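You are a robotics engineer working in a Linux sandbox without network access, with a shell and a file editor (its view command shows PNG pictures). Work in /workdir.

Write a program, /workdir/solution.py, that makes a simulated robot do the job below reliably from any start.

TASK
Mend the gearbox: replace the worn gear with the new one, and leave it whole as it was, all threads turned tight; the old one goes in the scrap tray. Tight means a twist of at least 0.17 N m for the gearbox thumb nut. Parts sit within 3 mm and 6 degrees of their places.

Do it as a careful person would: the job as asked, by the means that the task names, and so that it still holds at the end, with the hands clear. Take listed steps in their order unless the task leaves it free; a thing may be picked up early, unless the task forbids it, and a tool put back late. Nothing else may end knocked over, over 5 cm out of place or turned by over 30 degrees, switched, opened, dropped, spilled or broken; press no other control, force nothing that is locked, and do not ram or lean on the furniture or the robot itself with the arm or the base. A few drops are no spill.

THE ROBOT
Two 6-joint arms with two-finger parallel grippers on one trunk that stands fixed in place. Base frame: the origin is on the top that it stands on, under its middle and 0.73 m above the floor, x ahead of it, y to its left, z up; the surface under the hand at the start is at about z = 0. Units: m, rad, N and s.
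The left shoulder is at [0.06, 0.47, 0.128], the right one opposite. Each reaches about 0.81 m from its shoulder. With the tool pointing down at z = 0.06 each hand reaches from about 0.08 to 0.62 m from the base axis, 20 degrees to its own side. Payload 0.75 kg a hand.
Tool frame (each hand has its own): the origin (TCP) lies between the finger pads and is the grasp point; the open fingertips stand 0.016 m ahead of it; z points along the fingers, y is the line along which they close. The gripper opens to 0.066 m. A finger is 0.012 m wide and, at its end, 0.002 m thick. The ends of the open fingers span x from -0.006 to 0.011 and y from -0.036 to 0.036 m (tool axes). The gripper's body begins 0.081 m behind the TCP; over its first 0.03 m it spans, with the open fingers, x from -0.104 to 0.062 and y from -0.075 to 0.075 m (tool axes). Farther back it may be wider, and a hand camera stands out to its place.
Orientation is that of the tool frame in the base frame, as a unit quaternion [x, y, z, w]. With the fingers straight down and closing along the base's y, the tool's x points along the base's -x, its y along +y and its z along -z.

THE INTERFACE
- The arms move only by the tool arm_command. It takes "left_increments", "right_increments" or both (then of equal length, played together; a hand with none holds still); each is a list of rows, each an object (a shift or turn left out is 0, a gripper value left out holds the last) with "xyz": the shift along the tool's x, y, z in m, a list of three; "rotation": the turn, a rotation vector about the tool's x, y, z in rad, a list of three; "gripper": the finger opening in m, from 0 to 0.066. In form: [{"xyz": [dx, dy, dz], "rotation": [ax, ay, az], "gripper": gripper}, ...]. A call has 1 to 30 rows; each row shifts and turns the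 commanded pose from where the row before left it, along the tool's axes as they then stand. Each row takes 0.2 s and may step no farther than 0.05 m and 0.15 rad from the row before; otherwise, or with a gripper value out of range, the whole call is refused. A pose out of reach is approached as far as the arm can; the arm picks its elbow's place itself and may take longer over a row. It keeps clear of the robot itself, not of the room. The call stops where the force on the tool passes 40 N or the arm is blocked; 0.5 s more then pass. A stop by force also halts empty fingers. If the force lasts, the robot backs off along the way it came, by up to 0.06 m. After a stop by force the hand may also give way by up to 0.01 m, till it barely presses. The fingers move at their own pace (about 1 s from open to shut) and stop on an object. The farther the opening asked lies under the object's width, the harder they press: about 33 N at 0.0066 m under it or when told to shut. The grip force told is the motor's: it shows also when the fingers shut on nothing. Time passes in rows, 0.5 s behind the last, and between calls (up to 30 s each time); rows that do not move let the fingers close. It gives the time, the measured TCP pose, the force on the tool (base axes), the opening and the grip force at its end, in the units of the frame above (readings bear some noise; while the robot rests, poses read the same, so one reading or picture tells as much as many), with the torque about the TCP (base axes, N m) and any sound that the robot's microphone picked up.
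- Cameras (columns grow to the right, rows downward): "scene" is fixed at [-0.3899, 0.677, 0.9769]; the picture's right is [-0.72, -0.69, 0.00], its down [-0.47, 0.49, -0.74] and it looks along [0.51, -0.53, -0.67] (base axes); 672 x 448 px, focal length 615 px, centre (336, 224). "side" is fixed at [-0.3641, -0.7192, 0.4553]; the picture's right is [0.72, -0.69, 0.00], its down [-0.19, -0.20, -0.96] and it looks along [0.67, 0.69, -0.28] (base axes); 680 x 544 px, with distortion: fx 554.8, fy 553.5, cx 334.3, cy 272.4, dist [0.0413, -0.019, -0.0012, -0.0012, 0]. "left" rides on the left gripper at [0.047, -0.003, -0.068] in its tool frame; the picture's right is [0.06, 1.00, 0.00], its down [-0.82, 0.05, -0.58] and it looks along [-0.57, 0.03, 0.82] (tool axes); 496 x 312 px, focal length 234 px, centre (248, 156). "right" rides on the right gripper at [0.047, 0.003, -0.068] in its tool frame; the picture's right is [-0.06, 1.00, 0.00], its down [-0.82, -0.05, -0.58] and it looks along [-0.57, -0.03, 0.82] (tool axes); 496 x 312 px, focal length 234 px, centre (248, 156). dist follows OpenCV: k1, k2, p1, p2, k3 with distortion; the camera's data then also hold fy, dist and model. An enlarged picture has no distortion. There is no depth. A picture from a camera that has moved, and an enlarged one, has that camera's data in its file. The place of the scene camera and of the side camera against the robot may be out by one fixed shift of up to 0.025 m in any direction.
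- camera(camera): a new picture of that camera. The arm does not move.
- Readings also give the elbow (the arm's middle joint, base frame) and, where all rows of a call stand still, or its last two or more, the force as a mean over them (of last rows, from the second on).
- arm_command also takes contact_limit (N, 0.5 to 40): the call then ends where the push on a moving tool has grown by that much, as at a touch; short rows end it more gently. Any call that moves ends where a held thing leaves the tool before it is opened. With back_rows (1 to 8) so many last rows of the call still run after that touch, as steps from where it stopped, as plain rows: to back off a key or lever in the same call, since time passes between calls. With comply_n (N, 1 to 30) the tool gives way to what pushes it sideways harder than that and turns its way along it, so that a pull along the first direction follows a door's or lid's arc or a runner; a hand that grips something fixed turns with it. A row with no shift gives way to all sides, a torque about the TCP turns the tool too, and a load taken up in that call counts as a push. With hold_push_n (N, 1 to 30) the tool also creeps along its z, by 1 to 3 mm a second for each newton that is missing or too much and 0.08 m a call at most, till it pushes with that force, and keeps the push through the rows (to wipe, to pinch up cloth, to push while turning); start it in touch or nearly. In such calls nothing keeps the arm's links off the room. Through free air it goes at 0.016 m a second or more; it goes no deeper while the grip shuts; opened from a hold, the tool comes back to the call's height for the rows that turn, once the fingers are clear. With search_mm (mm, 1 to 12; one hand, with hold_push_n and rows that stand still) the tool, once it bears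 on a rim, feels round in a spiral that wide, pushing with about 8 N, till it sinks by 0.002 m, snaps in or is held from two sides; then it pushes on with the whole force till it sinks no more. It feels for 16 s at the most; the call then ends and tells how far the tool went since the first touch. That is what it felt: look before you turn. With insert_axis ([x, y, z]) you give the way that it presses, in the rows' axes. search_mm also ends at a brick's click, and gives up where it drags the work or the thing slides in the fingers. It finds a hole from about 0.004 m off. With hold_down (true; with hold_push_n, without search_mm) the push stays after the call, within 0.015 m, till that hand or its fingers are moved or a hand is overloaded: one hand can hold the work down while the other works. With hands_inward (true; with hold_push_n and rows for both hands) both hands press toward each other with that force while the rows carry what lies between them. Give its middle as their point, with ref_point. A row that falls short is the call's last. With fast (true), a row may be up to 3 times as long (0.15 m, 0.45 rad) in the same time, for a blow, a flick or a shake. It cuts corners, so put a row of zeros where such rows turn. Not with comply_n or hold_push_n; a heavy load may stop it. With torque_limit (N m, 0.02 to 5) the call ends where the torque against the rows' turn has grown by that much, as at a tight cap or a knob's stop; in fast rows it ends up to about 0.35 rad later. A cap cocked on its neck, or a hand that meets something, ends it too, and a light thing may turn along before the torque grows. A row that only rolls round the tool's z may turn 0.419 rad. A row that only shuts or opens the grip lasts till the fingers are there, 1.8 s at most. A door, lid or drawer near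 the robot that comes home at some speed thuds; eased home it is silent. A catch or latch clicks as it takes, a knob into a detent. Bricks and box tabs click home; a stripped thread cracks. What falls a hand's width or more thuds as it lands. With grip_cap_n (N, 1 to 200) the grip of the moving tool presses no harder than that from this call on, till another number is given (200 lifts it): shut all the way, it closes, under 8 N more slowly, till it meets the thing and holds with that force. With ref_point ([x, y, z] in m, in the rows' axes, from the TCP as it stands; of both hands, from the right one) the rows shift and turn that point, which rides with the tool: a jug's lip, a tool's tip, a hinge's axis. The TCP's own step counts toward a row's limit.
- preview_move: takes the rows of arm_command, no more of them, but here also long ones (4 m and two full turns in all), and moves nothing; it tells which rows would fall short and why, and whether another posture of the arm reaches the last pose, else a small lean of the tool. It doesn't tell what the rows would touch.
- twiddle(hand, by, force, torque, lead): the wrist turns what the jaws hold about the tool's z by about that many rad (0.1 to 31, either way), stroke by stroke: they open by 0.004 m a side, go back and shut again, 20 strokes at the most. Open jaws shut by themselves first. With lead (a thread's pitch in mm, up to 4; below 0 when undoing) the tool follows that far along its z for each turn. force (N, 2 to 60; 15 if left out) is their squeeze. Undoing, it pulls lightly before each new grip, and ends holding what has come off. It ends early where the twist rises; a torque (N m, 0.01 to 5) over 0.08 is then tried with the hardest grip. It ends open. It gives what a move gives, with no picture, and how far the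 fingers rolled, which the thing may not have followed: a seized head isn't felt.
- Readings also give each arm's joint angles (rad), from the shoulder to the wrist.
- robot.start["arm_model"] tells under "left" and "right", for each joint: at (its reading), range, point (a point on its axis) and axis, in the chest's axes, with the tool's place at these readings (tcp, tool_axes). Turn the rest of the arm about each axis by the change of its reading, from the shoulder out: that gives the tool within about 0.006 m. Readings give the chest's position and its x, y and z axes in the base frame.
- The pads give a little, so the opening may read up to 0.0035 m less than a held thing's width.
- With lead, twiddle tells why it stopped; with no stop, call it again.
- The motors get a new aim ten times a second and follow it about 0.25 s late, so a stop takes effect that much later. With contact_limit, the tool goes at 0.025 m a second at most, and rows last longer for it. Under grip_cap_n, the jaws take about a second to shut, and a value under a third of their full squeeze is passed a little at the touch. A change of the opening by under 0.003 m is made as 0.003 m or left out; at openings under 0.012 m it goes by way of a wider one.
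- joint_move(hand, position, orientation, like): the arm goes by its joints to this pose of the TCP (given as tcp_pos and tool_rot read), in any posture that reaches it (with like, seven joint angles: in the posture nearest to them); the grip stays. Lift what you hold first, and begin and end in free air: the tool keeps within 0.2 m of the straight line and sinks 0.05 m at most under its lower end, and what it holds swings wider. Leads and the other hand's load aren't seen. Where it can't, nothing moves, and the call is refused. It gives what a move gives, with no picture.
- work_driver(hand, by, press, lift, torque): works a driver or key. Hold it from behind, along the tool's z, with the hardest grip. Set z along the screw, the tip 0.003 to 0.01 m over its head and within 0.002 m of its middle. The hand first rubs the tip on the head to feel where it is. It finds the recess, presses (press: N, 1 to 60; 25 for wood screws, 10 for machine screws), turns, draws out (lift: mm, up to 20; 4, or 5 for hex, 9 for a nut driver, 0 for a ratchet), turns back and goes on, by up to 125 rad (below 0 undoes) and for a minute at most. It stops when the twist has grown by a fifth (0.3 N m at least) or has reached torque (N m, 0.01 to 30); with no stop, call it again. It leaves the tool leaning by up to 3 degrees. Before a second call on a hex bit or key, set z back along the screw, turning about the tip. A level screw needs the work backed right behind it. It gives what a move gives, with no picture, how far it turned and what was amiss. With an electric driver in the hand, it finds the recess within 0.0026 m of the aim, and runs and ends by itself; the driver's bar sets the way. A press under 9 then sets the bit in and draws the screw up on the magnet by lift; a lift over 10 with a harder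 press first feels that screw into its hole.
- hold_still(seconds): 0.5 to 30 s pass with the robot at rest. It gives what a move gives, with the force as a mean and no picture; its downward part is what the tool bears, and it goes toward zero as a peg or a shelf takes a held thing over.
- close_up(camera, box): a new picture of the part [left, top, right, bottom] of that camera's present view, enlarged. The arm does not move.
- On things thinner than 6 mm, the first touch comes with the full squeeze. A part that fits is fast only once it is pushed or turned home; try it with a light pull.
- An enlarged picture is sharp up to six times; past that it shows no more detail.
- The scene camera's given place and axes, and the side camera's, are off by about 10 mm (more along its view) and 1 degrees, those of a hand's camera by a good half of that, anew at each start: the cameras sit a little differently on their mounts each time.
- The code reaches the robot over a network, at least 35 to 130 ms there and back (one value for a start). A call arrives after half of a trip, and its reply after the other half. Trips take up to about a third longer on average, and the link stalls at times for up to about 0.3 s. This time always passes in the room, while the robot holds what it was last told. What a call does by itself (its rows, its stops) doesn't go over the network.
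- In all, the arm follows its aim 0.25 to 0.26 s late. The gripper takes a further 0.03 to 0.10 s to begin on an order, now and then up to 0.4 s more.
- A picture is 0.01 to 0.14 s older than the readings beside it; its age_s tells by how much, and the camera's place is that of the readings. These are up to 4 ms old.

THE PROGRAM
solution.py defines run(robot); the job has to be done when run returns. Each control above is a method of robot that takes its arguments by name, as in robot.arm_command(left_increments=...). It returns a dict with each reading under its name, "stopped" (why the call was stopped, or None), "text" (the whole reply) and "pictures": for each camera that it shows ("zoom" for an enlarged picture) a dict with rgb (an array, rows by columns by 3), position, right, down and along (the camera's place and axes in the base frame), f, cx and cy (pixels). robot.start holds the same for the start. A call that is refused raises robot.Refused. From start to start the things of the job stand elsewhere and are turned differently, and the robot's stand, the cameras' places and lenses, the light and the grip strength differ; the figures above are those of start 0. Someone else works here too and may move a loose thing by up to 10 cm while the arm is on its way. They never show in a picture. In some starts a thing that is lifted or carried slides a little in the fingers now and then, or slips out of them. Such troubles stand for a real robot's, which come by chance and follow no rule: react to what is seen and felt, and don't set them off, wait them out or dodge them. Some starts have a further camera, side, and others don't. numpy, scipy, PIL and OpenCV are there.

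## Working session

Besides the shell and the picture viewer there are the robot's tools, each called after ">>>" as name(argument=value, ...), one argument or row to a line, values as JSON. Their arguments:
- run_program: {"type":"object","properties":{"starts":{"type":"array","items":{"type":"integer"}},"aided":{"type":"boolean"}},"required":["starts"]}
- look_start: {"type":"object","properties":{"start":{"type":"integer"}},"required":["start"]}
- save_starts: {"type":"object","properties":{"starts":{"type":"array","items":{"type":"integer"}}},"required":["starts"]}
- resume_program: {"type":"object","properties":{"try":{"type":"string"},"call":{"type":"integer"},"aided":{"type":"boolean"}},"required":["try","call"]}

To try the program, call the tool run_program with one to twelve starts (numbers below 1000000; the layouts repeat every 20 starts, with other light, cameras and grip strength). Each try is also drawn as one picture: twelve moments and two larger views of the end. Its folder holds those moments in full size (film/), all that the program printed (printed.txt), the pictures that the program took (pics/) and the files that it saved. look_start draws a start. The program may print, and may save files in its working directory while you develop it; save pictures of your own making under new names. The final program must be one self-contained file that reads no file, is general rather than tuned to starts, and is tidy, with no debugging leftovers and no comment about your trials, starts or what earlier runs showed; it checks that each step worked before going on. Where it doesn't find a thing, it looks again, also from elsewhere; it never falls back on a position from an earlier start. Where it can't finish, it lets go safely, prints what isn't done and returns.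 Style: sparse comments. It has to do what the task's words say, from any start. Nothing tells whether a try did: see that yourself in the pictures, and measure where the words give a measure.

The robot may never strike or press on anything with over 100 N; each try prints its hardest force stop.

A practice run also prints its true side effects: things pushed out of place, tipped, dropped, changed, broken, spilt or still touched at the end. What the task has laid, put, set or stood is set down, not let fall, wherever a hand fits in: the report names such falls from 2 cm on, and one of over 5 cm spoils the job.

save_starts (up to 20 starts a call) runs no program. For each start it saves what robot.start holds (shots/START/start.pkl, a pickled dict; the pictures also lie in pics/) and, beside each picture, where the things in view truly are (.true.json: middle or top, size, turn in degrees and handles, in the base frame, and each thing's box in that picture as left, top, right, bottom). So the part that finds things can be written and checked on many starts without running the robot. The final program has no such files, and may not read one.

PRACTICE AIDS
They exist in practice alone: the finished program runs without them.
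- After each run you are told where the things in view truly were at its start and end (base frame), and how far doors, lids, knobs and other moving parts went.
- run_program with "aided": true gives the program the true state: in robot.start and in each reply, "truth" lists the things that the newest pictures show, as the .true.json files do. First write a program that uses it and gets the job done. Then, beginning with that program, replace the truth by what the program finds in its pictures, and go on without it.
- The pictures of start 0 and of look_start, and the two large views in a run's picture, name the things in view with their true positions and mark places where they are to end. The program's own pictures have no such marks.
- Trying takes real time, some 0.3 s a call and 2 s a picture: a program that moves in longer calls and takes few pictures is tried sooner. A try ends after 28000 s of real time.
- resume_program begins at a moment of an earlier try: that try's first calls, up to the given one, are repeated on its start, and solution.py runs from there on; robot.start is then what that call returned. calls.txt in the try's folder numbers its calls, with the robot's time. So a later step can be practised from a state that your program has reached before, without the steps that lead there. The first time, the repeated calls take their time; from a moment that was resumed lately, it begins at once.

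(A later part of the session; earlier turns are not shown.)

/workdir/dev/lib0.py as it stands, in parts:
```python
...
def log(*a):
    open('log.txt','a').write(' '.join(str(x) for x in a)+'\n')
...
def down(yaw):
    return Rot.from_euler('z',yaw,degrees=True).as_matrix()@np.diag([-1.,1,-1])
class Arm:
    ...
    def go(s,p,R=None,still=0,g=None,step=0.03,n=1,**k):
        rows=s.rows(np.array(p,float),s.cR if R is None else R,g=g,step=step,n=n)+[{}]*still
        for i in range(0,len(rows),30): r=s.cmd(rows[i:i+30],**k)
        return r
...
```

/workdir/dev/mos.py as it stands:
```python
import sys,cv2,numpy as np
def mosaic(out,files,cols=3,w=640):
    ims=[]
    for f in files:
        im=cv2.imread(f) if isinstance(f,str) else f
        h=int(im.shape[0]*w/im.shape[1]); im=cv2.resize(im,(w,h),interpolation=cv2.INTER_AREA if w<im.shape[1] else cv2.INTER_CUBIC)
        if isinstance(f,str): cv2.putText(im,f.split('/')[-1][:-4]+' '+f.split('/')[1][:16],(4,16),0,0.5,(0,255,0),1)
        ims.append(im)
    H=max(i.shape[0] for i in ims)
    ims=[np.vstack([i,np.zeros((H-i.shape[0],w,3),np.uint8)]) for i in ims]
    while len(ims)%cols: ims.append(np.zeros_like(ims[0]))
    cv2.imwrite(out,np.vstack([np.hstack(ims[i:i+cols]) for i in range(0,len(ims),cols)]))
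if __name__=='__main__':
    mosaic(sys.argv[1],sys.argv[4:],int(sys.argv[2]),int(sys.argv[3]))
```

```bash
cd /workdir/runs/003_start4; cut -c1-210 log.txt | sed 's/ q \[.*\] F/ F/'; ls pics | grep png
```

```text
 left t 3.2 cmd [0.175 0.071 0.25 ] err mm [ 0.4  1.8 -3.1] rot [ 0.57 -0.69  0.11] F [-2.2  8.3 -5.5] M [-0.17 -0.03 -0.06] w 0.066 None
clock: 3.2
left_tcp_pos: [0.1754, 0.0728, 0.2469]
left_tool_rot: [-0.001, 1.0, 0.005, 0.006]
left_contact_force: [-2.2, 8.3, -5.5]
left_moment: [-0.17, -0.03, -0.06]
left_width: 0.066
left_finger_force: 0.1
left_joint angles: [1.295, 0.197, 0.0, 1.255, -0.014, 1.698, 1.293]
left_elbow: [0.092, 0.3581, 0.4109]
right_tcp_pos: [0.3959, -0.4695, 0.2048]
right_tool_rot: [0.001, 1.0, 0.001, -0.004]
right_contact_force: [-0.1, 0.4, -1.1]
right_moment: [-0.01, -0.12, 0.0]
right_width: 0.066
right_finger_force: 0.2
right_joint angles: [0.0, -0.068, 0.0, 1.728, 0.002, 1.492, 0.002]
right_elbow: [0.0991, -0.4698, 0.4311]
left joints allow a turn about the tool's z of: [4.363, -1.745]
chest position: [0.0, -0.0001, 0.1281]
chest axes: [[1.0, 0.0, 0.0], [0.0, 1.0, 0.0], [0.0, 0.0, 1.0]]
dict_keys(['stopped', 'text', 'clock', 'left_tcp_pos', 'left_tool_rot', 'left_contact_force', 'left_moment', 'left_width', 'left_finger_force', 'left_joint angles', 'left_elbow', 'right_tcp_pos', 'right_tool_ro
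still left t 4.5 cmd [0.175 0.071 0.25 ] err mm [ 0.3  0.7 -2.7] rot [ 0.46 -0.69  0.11] F [-1.7  6.8 -4.4] M [-0.16 -0.06  0.01] w 0.066 None
hold left t 7.1 cmd [0.175 0.071 0.25 ] err mm [ 0.3  0.3 -2.3] rot [ 0.46 -0.69  0.  ] F [-1.5  6.3 -2.5] M [-0.17  0.03 -0.01] w 0.066 None
clock: 7.1
left_tcp_pos: [0.1753, 0.0713, 0.2477]
left_tool_rot: [0.0, 1.0, 0.004, 0.006]
left_contact_force: [-1.5, 6.3, -2.5]
left_mean force: [-1.52, 6.97, -3.97]
left_moment: [-0.17, 0.03, -0.01]
left_width: 0.066
left_finger_force: 0.0
left_joint angles: [1.297, 0.201, 0.0, 1.244, -0.014, 1.7, 1.295]
left_elbow: [0.0922, 0.3561, 0.41]
right_tcp_pos: [0.3958, -0.4695, 0.2048]
right_tool_rot: [0.001, 1.0, 0.001, -0.005]
right_contact_force: [0.4, -0.1, -0.6]
right_mean force: [-0.18, 0.13, -0.29]
right_moment: [-0.02, -0.13, 0.0]
right_width: 0.066
right_finger_force: 0.0
right_joint angles: [0.0, -0.068, 0.0, 1.728, 0.002, 1.492, 0.002]
right_elbow: [0.0991, -0.4698, 0.4311]
chest position: [0.0, -0.0001, 0.1281]
chest axes: [[1.0, 0.0, 0.0], [0.0, 1.0, 0.0], [0.0, 0.0, 1.0]]
taken
 left t 8.6 cmd [0.175 0.071 0.15 ] err mm [ 0.5 -0.6  2.2] rot [ 0.23 -0.8  -0.11] F [ 0.8 -0.9  2.9] M [ 0.12  0.09 -0.02] w 0.066 None
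step 0 1 left t 9.4 cmd [0.176 0.071 0.15 ] err mm [-0.2 -0.3  0.3] rot [ 0.34 -0.8  -0.11] F [-0.9  0.3  1. ] M [0.12 0.07 0.02] w 0.066 None
step 0 1 left t 10.2 cmd [0.177 0.071 0.15 ] err mm [ 0.8  0.3 -0.2] rot [ 0.34 -0.8   0.11] F [0.1 0.4 3.1] M [0.13 0.07 0.  ] w 0.066 None
step 0 1 left t 10.9 cmd [0.178 0.071 0.15 ] err mm [ 0.2  0.4 -0.3] rot [ 0.34 -0.8   0.11] F [-0.7  1.   0.4] M [ 0.08  0.1  -0.03] w 0.066 None
step 0 1 left t 11.7 cmd [0.179 0.071 0.15 ] err mm [ 0.1  0.6 -0.9] rot [ 0.46 -0.8   0.11] F [-0.4  3.   0.4] M [0.05 0.03 0.03] w 0.066 None
step 0 1 left t 12.4 cmd [0.18  0.071 0.15 ] err mm [ 0.   0.9 -0.7] rot [ 0.46 -0.8   0.11] F [-1.7  4.  -1.1] M [-0.03  0.02  0.03] w 0.066 None
step 0 1 left t 13.2 cmd [0.181 0.071 0.15 ] err mm [-0.2  1.1 -0.8] rot [ 0.46 -0.8   0.11] F [-2.7  4.3 -0.3] M [-0.08  0.06  0.01] w 0.066 None
step 0 -1 left t 13.9 cmd [0.18  0.071 0.15 ] err mm [ 0.9  1.  -1.3] rot [ 0.46 -0.8   0.11] F [-1.1  4.5  0.8] M [-0.02  0.05 -0.01] w 0.066 None
step 0 -1 left t 14.7 cmd [0.179 0.071 0.15 ] err mm [ 1.9  0.9 -1.3] rot [ 0.46 -0.8   0.11] F [-0.5  1.   1.8] M [0.08 0.04 0.02] w 0.066 None
step 0 -1 left t 15.4 cmd [0.178 0.071 0.15 ] err mm [ 2.2  0.7 -1.3] rot [ 0.46 -0.8   0.11] F [0.  0.2 1.8] M [0.08 0.09 0.  ] w 0.066 None
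step 0 -1 left t 16.2 cmd [0.177 0.071 0.15 ] err mm [ 2.2  0.5 -1.4] rot [ 0.46 -0.8   0.11] F [-0.8  0.5  1.7] M [0.05 0.05 0.01] w 0.066 None
step 0 -1 left t 17.0 cmd [0.176 0.071 0.15 ] err mm [ 2.1  0.3 -1.9] rot [ 0.46 -0.8   0.11] F [ 0.4 -2.8  1.9] M [ 0.13  0.09 -0.02] w 0.066 None
step 0 -1 left t 17.7 cmd [0.175 0.071 0.15 ] err mm [ 3.   0.4 -2.1] rot [ 0.57 -0.69  0.11] F [ 1.8 -1.6  1.8] M [0.14 0.08 0.01] w 0.066 None
step 1 1 left t 18.5 cmd [0.175 0.072 0.15 ] err mm [ 2.3 -0.6 -2. ] rot [ 0.57 -0.69  0.11] F [ 1.1 -2.7  2.5] M [0.11 0.07 0.01] w 0.066 None
step 1 1 left t 19.2 cmd [0.175 0.073 0.15 ] err mm [ 2.  -0.5 -3.8] rot [ 0.92 -0.69  0.11] F [ 1.5 -4.3  3. ] M [ 0.14  0.07 -0.01] w 0.066 None
step 1 1 left t 20.0 cmd [0.175 0.074 0.15 ] err mm [ 1.7 -0.7 -5.1] rot [ 1.03 -0.57  0.11] F [ 1.6 -4.5  1.9] M [0.18 0.06 0.  ] w 0.066 None
step 1 1 left t 20.9 cmd [0.175 0.075 0.15 ] err mm [ 1.3  0.1 -7.3] rot [ 1.38 -0.46  0.11] F [ 1.1 -6.5  2.4] M [0.16 0.11 0.03] w 0.066 None
step 1 1 left t 21.6 cmd [0.175 0.076 0.15 ] err mm [ 0.9 -0.  -8.6] rot [ 1.49 -0.46  0.11] F [ 1.3 -6.3  1.3] M [0.18 0.09 0.01] w 0.066 None
step 1 1 left t 22.4 cmd [0.175 0.077 0.15 ] err mm [ 0.8 -0.  -9.9] rot [ 1.72 -0.34  0.11] F [ 2.2 -7.   1.5] M [0.2  0.08 0.  ] w 0.066 None
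step 1 -1 left t 23.2 cmd [0.175 0.076 0.15 ] err mm [ 0.7  1.1 -9.9] rot [ 1.72 -0.34  0.11] F [ 1.6 -3.3  1.5] M [0.12 0.06 0.02] w 0.066 None
step 1 -1 left t 23.9 cmd [0.175 0.075 0.15 ] err mm [ 0.7  2.1 -9.8] rot [ 1.72 -0.34  0.11] F [ 1.3 -1.2  0.4] M [0.09 0.06 0.02] w 0.066 None
step 1 -1 left t 24.7 cmd [0.175 0.074 0.15 ] err mm [ 0.8  3.  -9.7] rot [ 1.72 -0.34  0.11] F [-1.3  2.2 -1.6] M [ 0.01  0.   -0.03] w 0.066 None
step 1 -1 left t 25.4 cmd [0.175 0.073 0.15 ] err mm [ 0.8  3.8 -9.4] rot [ 1.6  -0.46  0.11] F [-0.8  5.  -2.2] M [-0.11  0.01 -0.01] w 0.066 None
step 1 -1 left t 26.2 cmd [0.175 0.072 0.15 ] err mm [ 1.2  3.4 -7.6] rot [ 1.26 -0.57  0.11] F [-2.2  4.7 -1.6] M [-0.15 -0.02 -0.01] w 0.066 None
step 1 -1 left t 26.9 cmd [0.175 0.071 0.15 ] err mm [ 1.3  3.7 -7. ] rot [ 1.03 -0.57  0.11] F [-1.6  5.7 -2.6] M [-0.17 -0.03  0.  ] w 0.066 None
step 2 1 left t 27.7 cmd [0.175 0.071 0.151] err mm [ 1.   3.4 -7.6] rot [ 1.03 -0.57  0.11] F [-0.4  5.7 -2.7] M [-0.23 -0.03  0.02] w 0.066 None
step 2 1 left t 28.4 cmd [0.175 0.071 0.152] err mm [ 1.2  2.8 -6.7] rot [ 1.03 -0.57  0.11] F [-2.   5.2 -2.4] M [-0.2  -0.02  0.  ] w 0.066 None
step 2 1 left t 29.2 cmd [0.175 0.071 0.153] err mm [ 1.2  2.9 -7.3] rot [ 1.03 -0.57  0.11] F [-1.1  5.9 -3.6] M [-0.19 -0.05 -0.01] w 0.066 None
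step 2 1 left t 30.0 cmd [0.175 0.071 0.154] err mm [ 1.1  2.5 -7.5] rot [ 1.03 -0.57  0.11] F [-0.9  5.7 -3.2] M [-0.23 -0.04  0.  ] w 0.066 None
step 2 1 left t 30.7 cmd [0.175 0.071 0.155] err mm [ 0.8  2.3 -7.7] rot [ 1.15 -0.57  0.11] F [-2.4  4.7 -3.2] M [-0.19 -0.02  0.01] w 0.066 None
step 2 1 left t 31.6 cmd [0.175 0.071 0.156] err mm [ 0.8  2.6 -7.9] rot [ 1.15 -0.57  0.11] F [-1.2  4.7 -3.5] M [-0.18  0.   -0.01] w 0.066 None
step 2 -1 left t 32.3 cmd [0.175 0.071 0.155] err mm [ 0.9  2.4 -6.7] rot [ 1.15 -0.57  0.11] F [-0.6  3.7 -2.5] M [-0.13  0.   -0.05] w 0.066 None
step 2 -1 left t 33.0 cmd [0.175 0.071 0.154] err mm [ 0.9  2.3 -5.6] rot [ 1.03 -0.57  0.11] F [-0.4  3.1 -0.8] M [-0.02  0.   -0.06] w 0.066 None
step 2 -1 left t 33.8 cmd [0.175 0.071 0.153] err mm [ 0.9  2.2 -4.5] rot [ 1.03 -0.57  0.11] F [-0.8  2.6 -0.3] M [0.1  0.02 0.  ] w 0.066 None
step 2 -1 left t 34.6 cmd [0.175 0.071 0.152] err mm [ 0.9  2.1 -3.5] rot [ 1.03 -0.57  0.11] F [ 0.3  1.1 -0.1] M [0.21 0.06 0.02] w 0.066 None
step 2 -1 left t 35.3 cmd [0.175 0.071 0.151] err mm [ 1.5  1.  -2.7] rot [ 0.8  -0.69  0.11] F [ 1.  -1.3  2.6] M [0.16 0.05 0.01] w 0.066 None
step 2 -1 left t 36.1 cmd [0.175 0.071 0.15 ] err mm [ 1.6  0.9 -1.8] rot [ 0.8  -0.69  0.11] F [ 0.2 -1.2  0.8] M [0.16 0.09 0.02] w 0.066 None
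 left t 39.0 cmd [0.175 0.071 0.15 ] err mm [ 1.7 -0.1 -2.2] rot [ 0.49 -0.65  0.16] F [ 0.  -1.6  2.4] M [ 0.1  -0.01  0.02] w 0.0299 None
 left t 41.5 cmd [0.175 0.071 0.15 ] err mm [ 1.5 -0.  -2.5] rot [ 0.49 -0.49 -0.  ] F [-0.4  1.   0.2] M [-0.05 -0.07  0.07] w 0.0 None
{'stopped': None, 'text': 'left hand would fall short: row 7, 8, 9 (row 7: the arm is stretched; short by 0.019 m and 0.0 rad; no clear posture reaches the last pose from here)', 'left hand would fall short': '
000_left.png
000_right.png
000_scene.png
000_side.png
005_left.png
007_left.png
051_left.png
052_zoom.png
054_left.png
055_scene.png
```

```bash
cd /workdir; P=runs/003_start4/pics; python3 dev/mos.py view/a.png 2 800 $P/005_left.png $P/007_left.png $P/051_left.png $P/052_zoom.png $P/054_left.png $P/055_scene.png; cat $P/052_zoom.json; tail -1 runs/003_start4/log.txt; python3 -c "
import cv2; print(cv2.imread('$P/052_zoom.png').shape)"
```

```text
{"position": [0.1741, 0.1169, 0.2167], "right": [0.9982, 0.0599, 0.0122], "down": [0.0425, -0.8219, 0.5681], "along": [0.0441, -0.5665, -0.823], "f": 467.2, "cx": 248.0, "cy": 312.0, "age_s": 0.023}{'stopped': None, 'text': 'left hand would fall short: row 7, 8, 9 (row 7: the arm is stretched; short by 0.019 m and 0.0 rad; no clear posture reaches the last pose from here)', 'left hand would fall short': 'row 7, 8, 9 (row 7: the arm is stretched; short by 0.019 m and 0.0 rad; no clear posture reaches the last pose from here)', 'truth': [{'name': 'output gear', 'centre': [0.175, -0.001, 0.048], 'size': [0.051, 0.051, 0.009], 'yaw': -90.0, 'tilt': 0, 'foot_top_z': [0.043, 0.052]}, {'name': 'new gear', 'centre': [0.248, -0.208, 0.014], 'size': [0.043, 0.043, 0.019], 'yaw': 92.0, 'tilt': 14, 'foot_top_z': [0.0, 0.029]}, {'name': 'middle gear', 'centre':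 [0.175, 0.035, 0.058], 'size': [0.051, 0.051, 0.029], 'yaw': -90.0, 'tilt': 0, 'foot_top_z': [0.043, 0.072]}, {'name': 'bearing bridge', 'centre': [0.175, 0.035, 0.077], 'size': [0.2, 0.028, 0.008], 'yaw': -90.0, 'tilt': 0, 'foot_top_z': [0.073, 0.081]}, {'name': 'gearbox thumb nut', 'centre': [0.175, 0.123, 0.089], 'size': [0.024, 0.024, 0.017], 'yaw': -90.0, 'tilt': 0, 'foot_top_z': [0.081, 0.098]}, {'name': 'gearbox thumb nut', 'centre': [0.175, -0.053, 0.089], 'size': [0.024, 0.024, 0.017], 'yaw': -90.0, 'tilt': 0, 'foot_top_z': [0.081, 0.098]}, {'name': 'worn gear', 'centre': [0.175, 0.071, 0.053], 'size': [0.043, 0.043, 0.019], 'yaw': -90.0, 'tilt': 0, 'foot_top_z': [0.043, 0.062]}, {'name': 'scrap', 'top': [0.175, 0.213, 0.013], 'size': [0.079, 0.104], 'yaw': -90.0}, {'name': 'gearbox case', 'centre': [0.2, 0.035, 0.049], 'size': [0.208, 0.13, 0.079], 'yaw': -90.0, 'tilt': 0, 'foot_top_z': [0.009, 0.088]}, {'name': 'gearbox board', 'centre': [0.21, 0.035, 0.005], 'size': [0.45, 0.3, 0.009], 'yaw': -90.0, 'tilt': 0, 'foot_top_z': [0.0, 0.009]}, {'name': 'scrap tray', 'centre': [0.175, 0.213, 0.02], 'size': [0.085, 0.11, 0.022], 'yaw': -90.0, 'tilt': 0, 'foot_top_z': [0.009, 0.031]}, {'name': 'gearbox leaflet', 'centre': [0.488, 0.035, 0.133], 'size': [0.42, 0.193, 0.265], 'yaw': -91.0, 'tilt': 0, 'foot_top_z': [0.0, 0.265]}, {'name': 'dust cloth', 'centre': [0.351, 0.424, 0.001], 'corners': [[0.218, 0.56, 0.002], [0.214, 0.3, 0.001], [0.477, 0.293, 0.001], [0.48, 0.553, 0.002]], 'top_z': 0.002, 'own_corners': [[0.218, 0.56, 0.002], [0.214, 0.3, 0.001], [0.477, 0.293, 0.001], [0.48, 0.553, 0.002]], 'lies_open': 1.0}], 'pictures': {}}
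(312, 496, 3)
```

View /workdir/view/a.png

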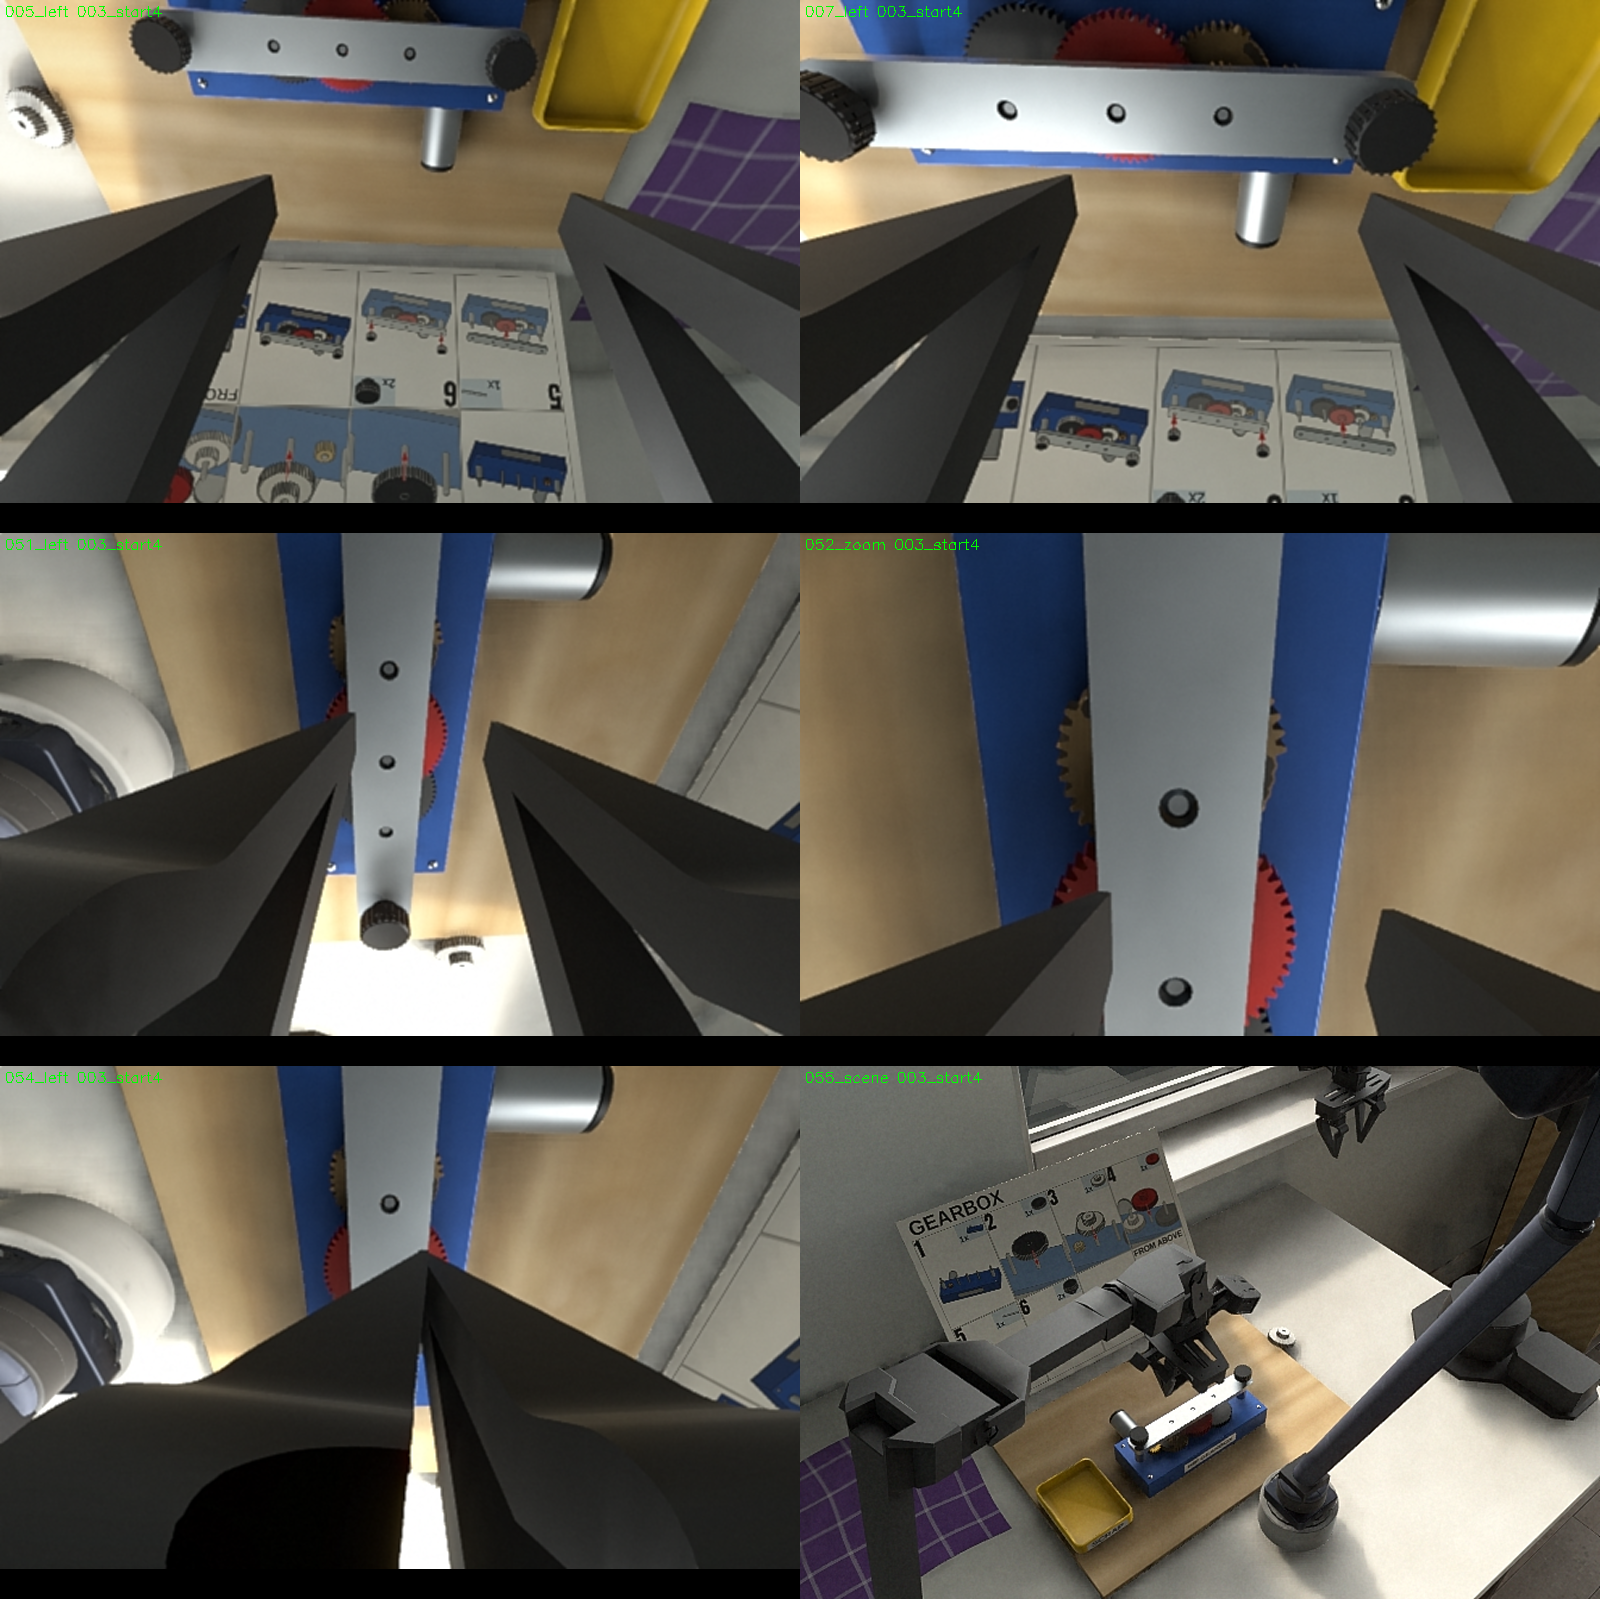

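```bash
cd /workdir; cat >> dev/lib0.py <<'E'

class Rec:
    """Wraps the robot and records every call."""
    def __init__(s,robot):
        s._r=robot; s.start=robot.start; s.Refused=robot.Refused; s.calls=[]; s._f=open('rec.pkl','wb'); pickle.dump(('start',{},robot.start,None),s._f); s.tag=None
    def __getattr__(s,n):
        f=getattr(s._r,n)
        def g(**k):
            r=f(**k); pickle.dump((n,k,r,s.tag),s._f); s._f.flush(); return r
        return g
def load(path):
    out=[]; f=open(path+'/rec.pkl','rb')
    while True:
        try: out.append(pickle.load(f))
        except EOFError: return out
class Kin:
    def __init__(s,m,chest=(0,0,0.128)):
        I=[0,1,3,4,5,6]; s.I=I
        s.q0=np.array(m['at'])[I]; s.pt=np.array(m['point'])[I]+chest; a=np.array(m['axis'])[I]; s.ax=a/np.linalg.norm(a,axis=1)[:,None]
        s.p0=np.array(m['tcp'])+chest; s.R0=Rot.from_matrix(np.array(m['tool_axes']).T).as_matrix()
    def fk(s,q):
        R=np.eye(3); t=np.zeros(3); P=[];A=[]
        for i in range(6):
            P.append(R@s.pt[i]+t); A.append(R@s.ax[i])
            Ri=Rot.from_rotvec(s.ax[i]*(q[i]-s.q0[i])).as_matrix()
            t=t+R@(s.pt[i]-Ri@s.pt[i]); R=R@Ri
        p=R@s.p0+t; A=np.array(A); J=np.vstack([np.cross(A,p-np.array(P)).T,A.T])
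        return p,R@s.R0,J
    def ik(s,p,R,q):
        q=np.array(q,float)
        for i in range(30):
            a,B,J=s.fk(q); e=np.r_[p-a,Rot.from_matrix(R@B.T).as_rotvec()]
            if np.abs(e).max()<1e-7: break
            q+=np.linalg.solve(J,e)
        return q
E
cat > solution.py <<'E'
import sys,os,time
sys.path.insert(0,'/workdir/dev')
from lib0 import *
def run(robot):
    robot=Rec(robot)
    T={o['name']:o for o in robot.start['truth']}
    m=np.array(T['middle gear']['centre'])
    L=Arm(robot,'left'); K=Kin(robot.start['arm_model']['left'])
    def pic(z=True):
        robot.camera(camera='left')
        if z: robot.close_up(camera='left',box=[124,0,372,156])
    for dx,dy,z,yaw in [(0,0.03,0.2,0),(0.02,0.03,0.14,0),(0.0,0.06,0.15,-45),(0,0.088,0.16,-90),(0,0,0.13,-90),(0,-0.05,0.13,-90),(0.0,0.036,0.13,-60)]:
        L.go([m[0]+dx,m[1]+dy,z],down(yaw),still=3); pic()
    L.go([m[0],m[1]+0.036,0.135],down(-90),g=0.04,still=3)
    q0=K.ik(L.cp,L.cR,L.q[K.I])
    log('fk',K.fk(L.q[K.I])[0],L.p)
    for j in range(6):
        st=[0.004,0.006,0.005,0.008,0.008,0.008][j]
        seq=[1,2,3,4,5,4,3,2,1,0,-1,-2,-3,-4,-5,-4,-3,-2,-1,0]
        for i,k in enumerate(seq):
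            q=q0.copy(); q[j]+=k*st
            p,R,_=K.fk(q)
            robot.tag=(j,q)
            L.go(p,R,still=1)
            if i in (4,9,14,19): pic(False)
E
```

```text
(no output)
```

>>> run_program(
  starts=[4],
  aided=true,
)

```text
start 4: the program ran to its end; ended at 135 s after 166 calls; force stops 0; side effects: none; picture: runs/004_start4/film.png
truly, at the start (base frame, m): output gear middle [0.175, -0.001, 0.048], turned -90.0 degrees; new gear middle [0.248, -0.208, 0.014], turned 92.0 degrees; middle gear middle [0.175, 0.035, 0.058], turned -90.0 degrees; bearing bridge middle [0.175, 0.035, 0.077], turned -90.0 degrees; gearbox thumb nut middle [0.175, 0.123, 0.089], turned -90.0 degrees; gearbox thumb nut middle [0.175, -0.053, 0.089], turned -90.0 degrees; worn gear middle [0.175, 0.071, 0.053], turned -90.0 degrees; scrap top [0.175, 0.213, 0.013], turned -90.0 degrees; dust cloth middle [0.351, 0.424, 0.001], its own corners [[0.218, 0.56, 0.002], [0.214, 0.3, 0.001], [0.477, 0.293, 0.001], [0.48, 0.553, 0.002]], 100% lying open; scrap tray middle [0.175, 0.213, 0.02], turned -90.0 degrees
truly, at the end (base frame, m): output gear middle [0.175, -0.001, 0.048], turned -90.0 degrees; new gear middle [0.248, -0.208, 0.014], turned 92.0 degrees; middle gear middle [0.175, 0.035, 0.058], turned -90.0 degrees; bearing bridge middle [0.175, 0.035, 0.077], turned -90.0 degrees; gearbox thumb nut middle [0.175, 0.123, 0.089], turned -90.0 degrees; gearbox thumb nut middle [0.175, -0.053, 0.089], turned -90.0 degrees; worn gear middle [0.175, 0.071, 0.053], turned -90.0 degrees; scrap top [0.175, 0.213, 0.013], turned -90.0 degrees; gearbox case middle [0.2, 0.035, 0.049], turned -90.0 degrees; gearbox board middle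 [0.21, 0.035, 0.005], turned -90.0 degrees; scrap tray middle [0.175, 0.213, 0.02], turned -90.0 degrees; gearbox leaflet middle [0.488, 0.035, 0.133], turned -91.0 degrees; dust cloth middle [0.351, 0.424, 0.001], its own corners [[0.218, 0.56, 0.002], [0.214, 0.3, 0.001], [0.477, 0.293, 0.001], [0.48, 0.553, 0.002]], 100% lying open
```

```bash
cd /workdir; cat runs/004_start4/log.txt; cat > dev/a1.py <<'E'
import sys; sys.path.insert(0,'dev')
from lib0 import *
from scipy.optimize import least_squares
C=load('runs/004_start4'); K=Kin(C[0][2]['arm_model']['left'])
def qm(r):
    q=np.array(r['left_joint angles'])[K.I]; p=np.array(r['left_tcp_pos']); R=Rot.from_quat(r['left_tool_rot']).as_matrix()
    a,B,J=K.fk(q); e=np.r_[(p-a)/0.0001,Rot.from_matrix(R@B.T).as_rotvec()/0.0006]
    A=np.vstack([J[:3]/0.0001,J[3:]/0.0006,np.eye(6)/0.0004])
    return q+np.linalg.lstsq(A,np.r_[e,np.zeros(6)],rcond=None)[0]
rows={}
for n,k,r,t in C:
    if t is not None and n=='arm_command':
        q=np.array(r['left_joint angles'])[K.I]
        _,_,J=K.fk(q)
        tau=J.T@np.r_[r['left_contact_force'],r['left_moment']]
        rows.setdefault(t[0],[]).append(((t[1]-q)*1e3,tau))
for j,v in rows.items():
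    e=np.array([a for a,b in v]); tau=np.array([b for a,b in v])
    print(j,'err',np.round(e[:,j]).astype(int)); print('  tau',np.round(tau[:,j],2)); print('  others first/last',np.round(e[0]),np.round(e[-1]))
E
python3 dev/a1.py; P=runs/004_start4/pics; python3 dev/mos.py view/a.png 3 620 $(ls $P/*.png | sed -n '5,16p')
```

```text
fk [0.1758 0.0721 0.1221] [0.1759 0.0724 0.1216]
0 err [-1  1  2 -3 -2 -5 -9 -8 -5 -3 -7 -6 -5 -7 -6 -2  0 -1  1 -2]
  tau [-0.13  0.09  0.02 -0.06  0.47  0.14  0.13  0.06  0.2   0.22  0.18  0.58 -0.14  0.07 -0.08  0.04 -0.18  0.16 -0.16  0.1 ]
  others first/last [ -1. -29.  -4.  12.   1.  -5.] [ -2. -24.   1.  14.  -6.  -9.]
1 err [-16 -10  -6   0   1  -5 -11 -17 -23 -29 -34 -33 -37 -36 -35 -27 -21 -15  -9  -3]
  tau [-0.56  0.67  0.24 -0.89 -0.23 -0.57 -0.16 -0.19  0.77 -0.1   0.67  0.24  1.5   1.07  0.38  0.49  0.14  0.26 -0.35  0.04]
  others first/last [ -2. -16.   1.  14.  -5.  -9.] [-3. -3.  1. 12. -1. -9.]
2 err [ 6 10  4  7  7  0 -3 -3 -8 -9 -4 -7 -2 -5 -8 -1  4  5  3  8]
  tau [-0.78 -1.13 -1.5  -0.64 -0.95 -0.04  2.38  1.5   1.9   2.42  2.15  1.41  2.27  2.74  1.11  1.26 -0.66 -0.9  -0.36 -1.13]
  others first/last [-3. -3.  6. 14. -1. -9.] [-3. -7.  8. 10.  1. -3.]
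3 err [15 11 19 13 21  8  8  9 10 10  9 10 11 10 11 17 16 15 16 16]
  tau [-0.21  0.13  0.05 -0.15 -0.08  0.19  0.24  0.07  0.1   0.19 -0.02  0.04 -0.03  0.31  0.05  0.   -0.03 -0.07  0.08 -0.06]
  others first/last [-3. -7.  5. 15. -1. -5.] [-3. -8.  3. 16. -5. -7.]
4 err [  3   1   7   5   0  -8  -5 -13 -11  -8  -2 -10  -9  -9  -6   0  -1   7   1   9]
  tau [-0.14  0.02 -0.89 -0.18  0.46  0.43  0.3   1.12  0.57  0.31 -0.37  1.1   0.44  0.18  0.04 -0.23  0.1  -0.62 -0.33 -0.73]
  others first/last [-3. -8.  3. 14.  3. -7.] [ -3. -10.   1.  14.   9.  -7.]
5 err [ -4   0  -9  -1  -2 -10 -11 -15  -9 -14  -5 -11 -14 -11 -17  -8  -8  -7  -5  -7]
  tau [-0.03 -0.06 -0.    0.03 -0.   -0.    0.01  0.03  0.03  0.05 -0.01 -0.    0.03  0.02  0.03  0.03 -0.04 -0.01  0.02 -0.03]
  others first/last [ -3. -10.   1.  14.   2.  -4.] [ -3. -10.   0.  12.  -1.  -7.]
```

View /workdir/view/a.png

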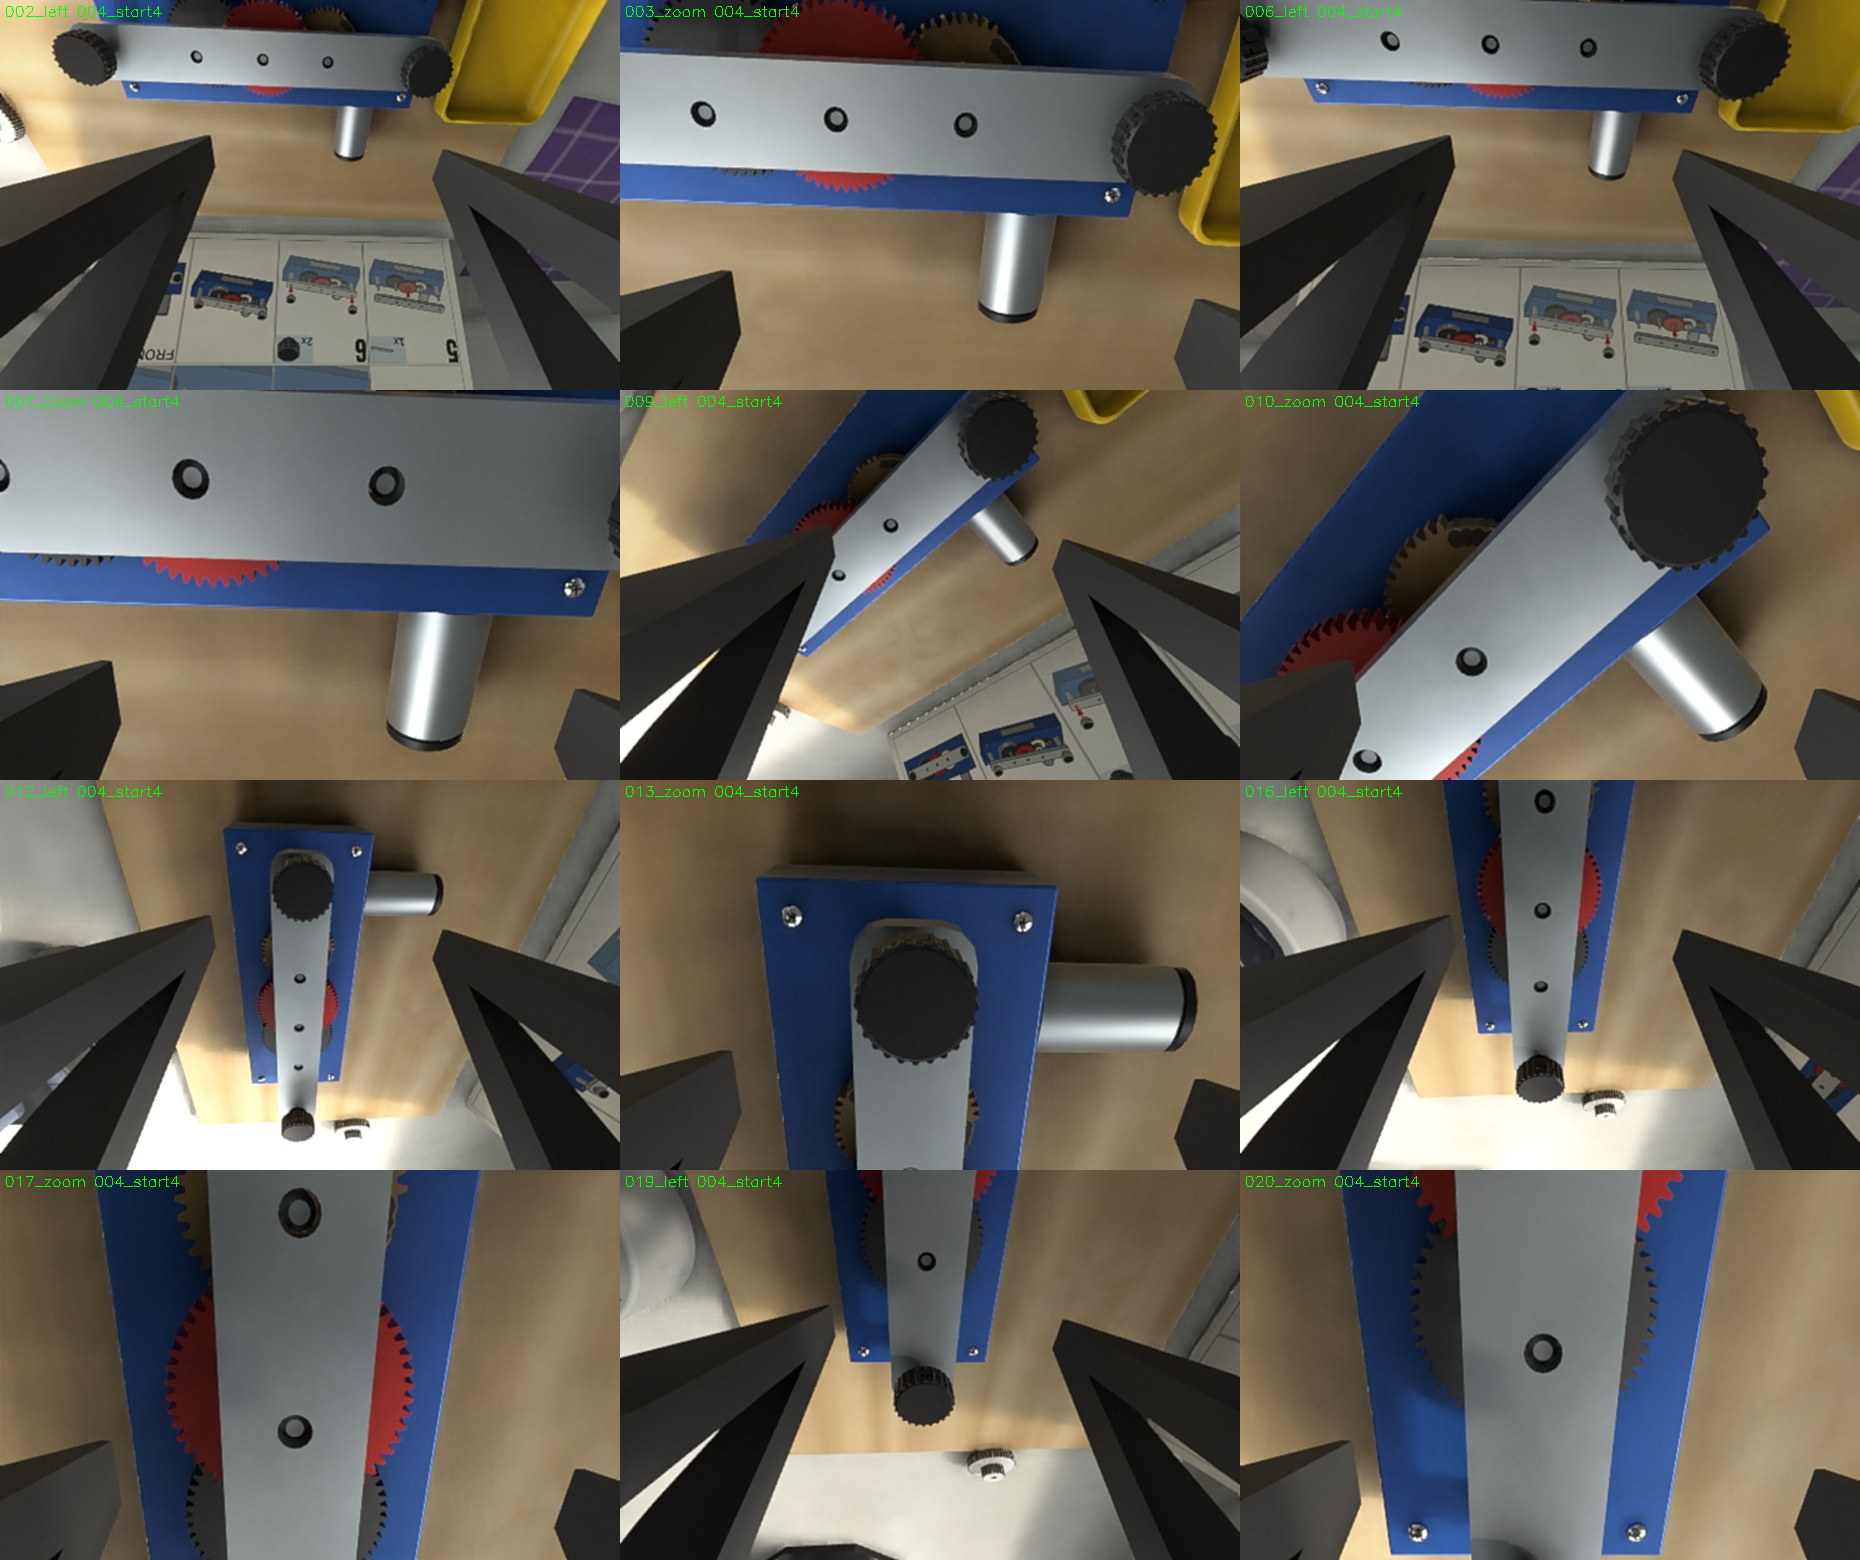

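```bash
cd /workdir; cat > dev/a1.py <<'E'
import sys; sys.path.insert(0,'dev')
from lib0 import *
C=load('runs/004_start4'); K=Kin(C[0][2]['arm_model']['left'])
rows={}
for n,k,r,t in C:
    if t is not None and n=='arm_command':
        q=np.array(r['left_joint angles'])[K.I]
        e=np.array(r['left_elbow'])-[0.06,0.47,0.128]
        rows.setdefault(t[0],[]).append((t[1],q,np.arctan2(-e[1],e[0]),np.arctan2(np.hypot(e[0],e[1]),e[2]),r['clock']))
for j,v in rows.items():
    c=np.array([a[0] for a in v]); q=np.array([a[1] for a in v]); b=c[-1]
    print(j,'cmd',np.round((c-b)[:,j]*1e3).astype(int)); print('  act',np.round((q-b)[:,j]*1e3).astype(int))
    if j<2: x=np.array([a[2+j] for a in v]); print('  elb',np.round((x-x[-1]+q[-1,j]-b[j])*1e3,1))
    print('  t',np.round(np.diff([a[4] for a in v]),1))
print(b)
for n,k,r,t in C[:25]:
    if n=='arm_command':
        q=np.array(r['left_joint angles'])[K.I]; p,R,_=K.fk(q)
        print(np.round((p-r['left_tcp_pos'])*1e3,1),np.round(Rot.from_matrix(R@Rot.from_quat(r['left_tool_rot']).as_matrix().T).as_rotvec()*1e3,1),r['left_tool_rot'])
print(C[0][2]['left_tool_rot'])
E
python3 dev/a1.py
```

```text
0 cmd [  4   8  12  16  20  16  12   8   4   0  -4  -8 -12 -16 -20 -16 -12  -8  -4   0]
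  act [  5   7  10  19  22  21  21  16   9   3   3  -2  -7  -9 -14 -14 -12  -7  -5   2]
  elb [  4.1   4.1  10.5  20.5  20.5  18.7  18.7  11.   11.    1.1   1.1  -4.6  -4.6 -13.3 -15.  -15.  -15.   -6.9  -6.9   1.8]
  t [0.9 1.  1.  0.9 1.  1.  0.9 1.  0.9 1.1 0.9 1.  0.9 1.  1.  0.9 1.  1.  0.9]
1 cmd [  6  12  18  24  30  24  18  12   6   0  -6 -12 -18 -24 -30 -24 -18 -12  -6   0]
  act [22 22 24 24 29 29 29 29 29 29 28 21 19 12  5  3  3  3  3  3]
  elb [23.6 23.6 23.6 23.6 27.9 27.9 27.9 27.9 27.9 27.9 27.9 20.7 20.7 12.4  2.6  2.6  2.6  2.6  2.6  2.6]
  t [1.  0.9 1.  0.9 1.  1.  0.9 1.  1.  1.  0.9 1.  0.9 1.  1.  0.9 1.  1.  0.9]
2 cmd [  5  10  15  20  25  20  15  10   5   0  -5 -10 -15 -20 -25 -20 -15 -10  -5   0]
  act [ -1   0  11  13  18  20  18  13  13   9  -1  -3 -13 -15 -17 -19 -19 -15  -8  -8]
  t [1.  0.9 1.  0.9 1.1 0.9 1.  0.9 1.  1.  0.9 1.  1.  0.9 1.1 0.9 1.  0.9 1. ]
3 cmd [  8  16  24  32  40  32  24  16   8   0  -8 -16 -24 -32 -40 -32 -24 -16  -8   0]
  act [ -7   5   5  19  19  24  16   7  -2 -10 -17 -26 -35 -42 -51 -49 -40 -31 -24 -16]
  t [0.9 1.  1.  0.9 1.  1.  0.9 1.  0.9 1.  1.  1.  0.9 1.  1.  0.9 1.  1.  0.9]
4 cmd [  8  16  24  32  40  32  24  16   8   0  -8 -16 -24 -32 -40 -32 -24 -16  -8   0]
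  act [  5  15  17  27  40  40  29  29  19   8  -6  -6 -15 -23 -34 -32 -23 -23  -9  -9]
  t [1.  0.9 1.  1.  1.  1.  1.  0.9 1.  1.  1.  0.9 1.  0.9 1.  1.  1.  0.9 0.9]
5 cmd [  8  16  24  32  40  32  24  16   8   0  -8 -16 -24 -32 -40 -32 -24 -16  -8   0]
  act [ 12  16  33  33  42  42  35  31  17  14  -3  -5 -10 -21 -23 -24 -16  -9  -3   7]
  t [0.9 1.  0.9 1.  1.  1.  0.9 1.  0.9 1.  1.  1.  0.9 1.  1.  0.9 1.  1.  0.9]
[ 1.2902  0.2224  1.5933 -0.0002  1.3267 -0.2813]
[-0.1 -0.2 -0.3] [0.3 1.5 0.6] [0.0, 1.0, 0.006, 0.002]
[-0.  -0.  -0.5] [ 1.  -0.4  1. ] [0.0, 1.0, 0.002, 0.004]
[ 0.  -0.1 -0.4] [ 0.1 -0.5 -0.5] [0.38, 0.925, 0.014, -0.004]
[-0.  -0.   0.4] [1.4 0.4 0. ] [0.706, 0.708, 0.009, -0.005]
[-0.  -0.5  0.2] [-1.6 -0.6 -1.8] [0.706, 0.708, 0.006, 0.001]
[ 0.3 -0.2  0.3] [-1.2 -1.2 -1.5] [0.706, 0.708, 0.007, -0.001]
[ 0.1 -0.1 -0.1] [ 0.2  0.8 -1.4] [0.503, 0.864, 0.016, -0.009]
[-0.1 -0.3  0.5] [-3.3  0.5 -0.5] [0.707, 0.707, 0.014, -0.012]
[-0.4 -0.2  0.2] [-1.9  1.9  0.3] [0.708, 0.706, 0.014, -0.011]
[-0.1 -0.3  0. ] [-1.9  1.7  2.3] [0.708, 0.706, 0.014, -0.011]
[-0.001, 1.0, 0.001, -0.004]
```

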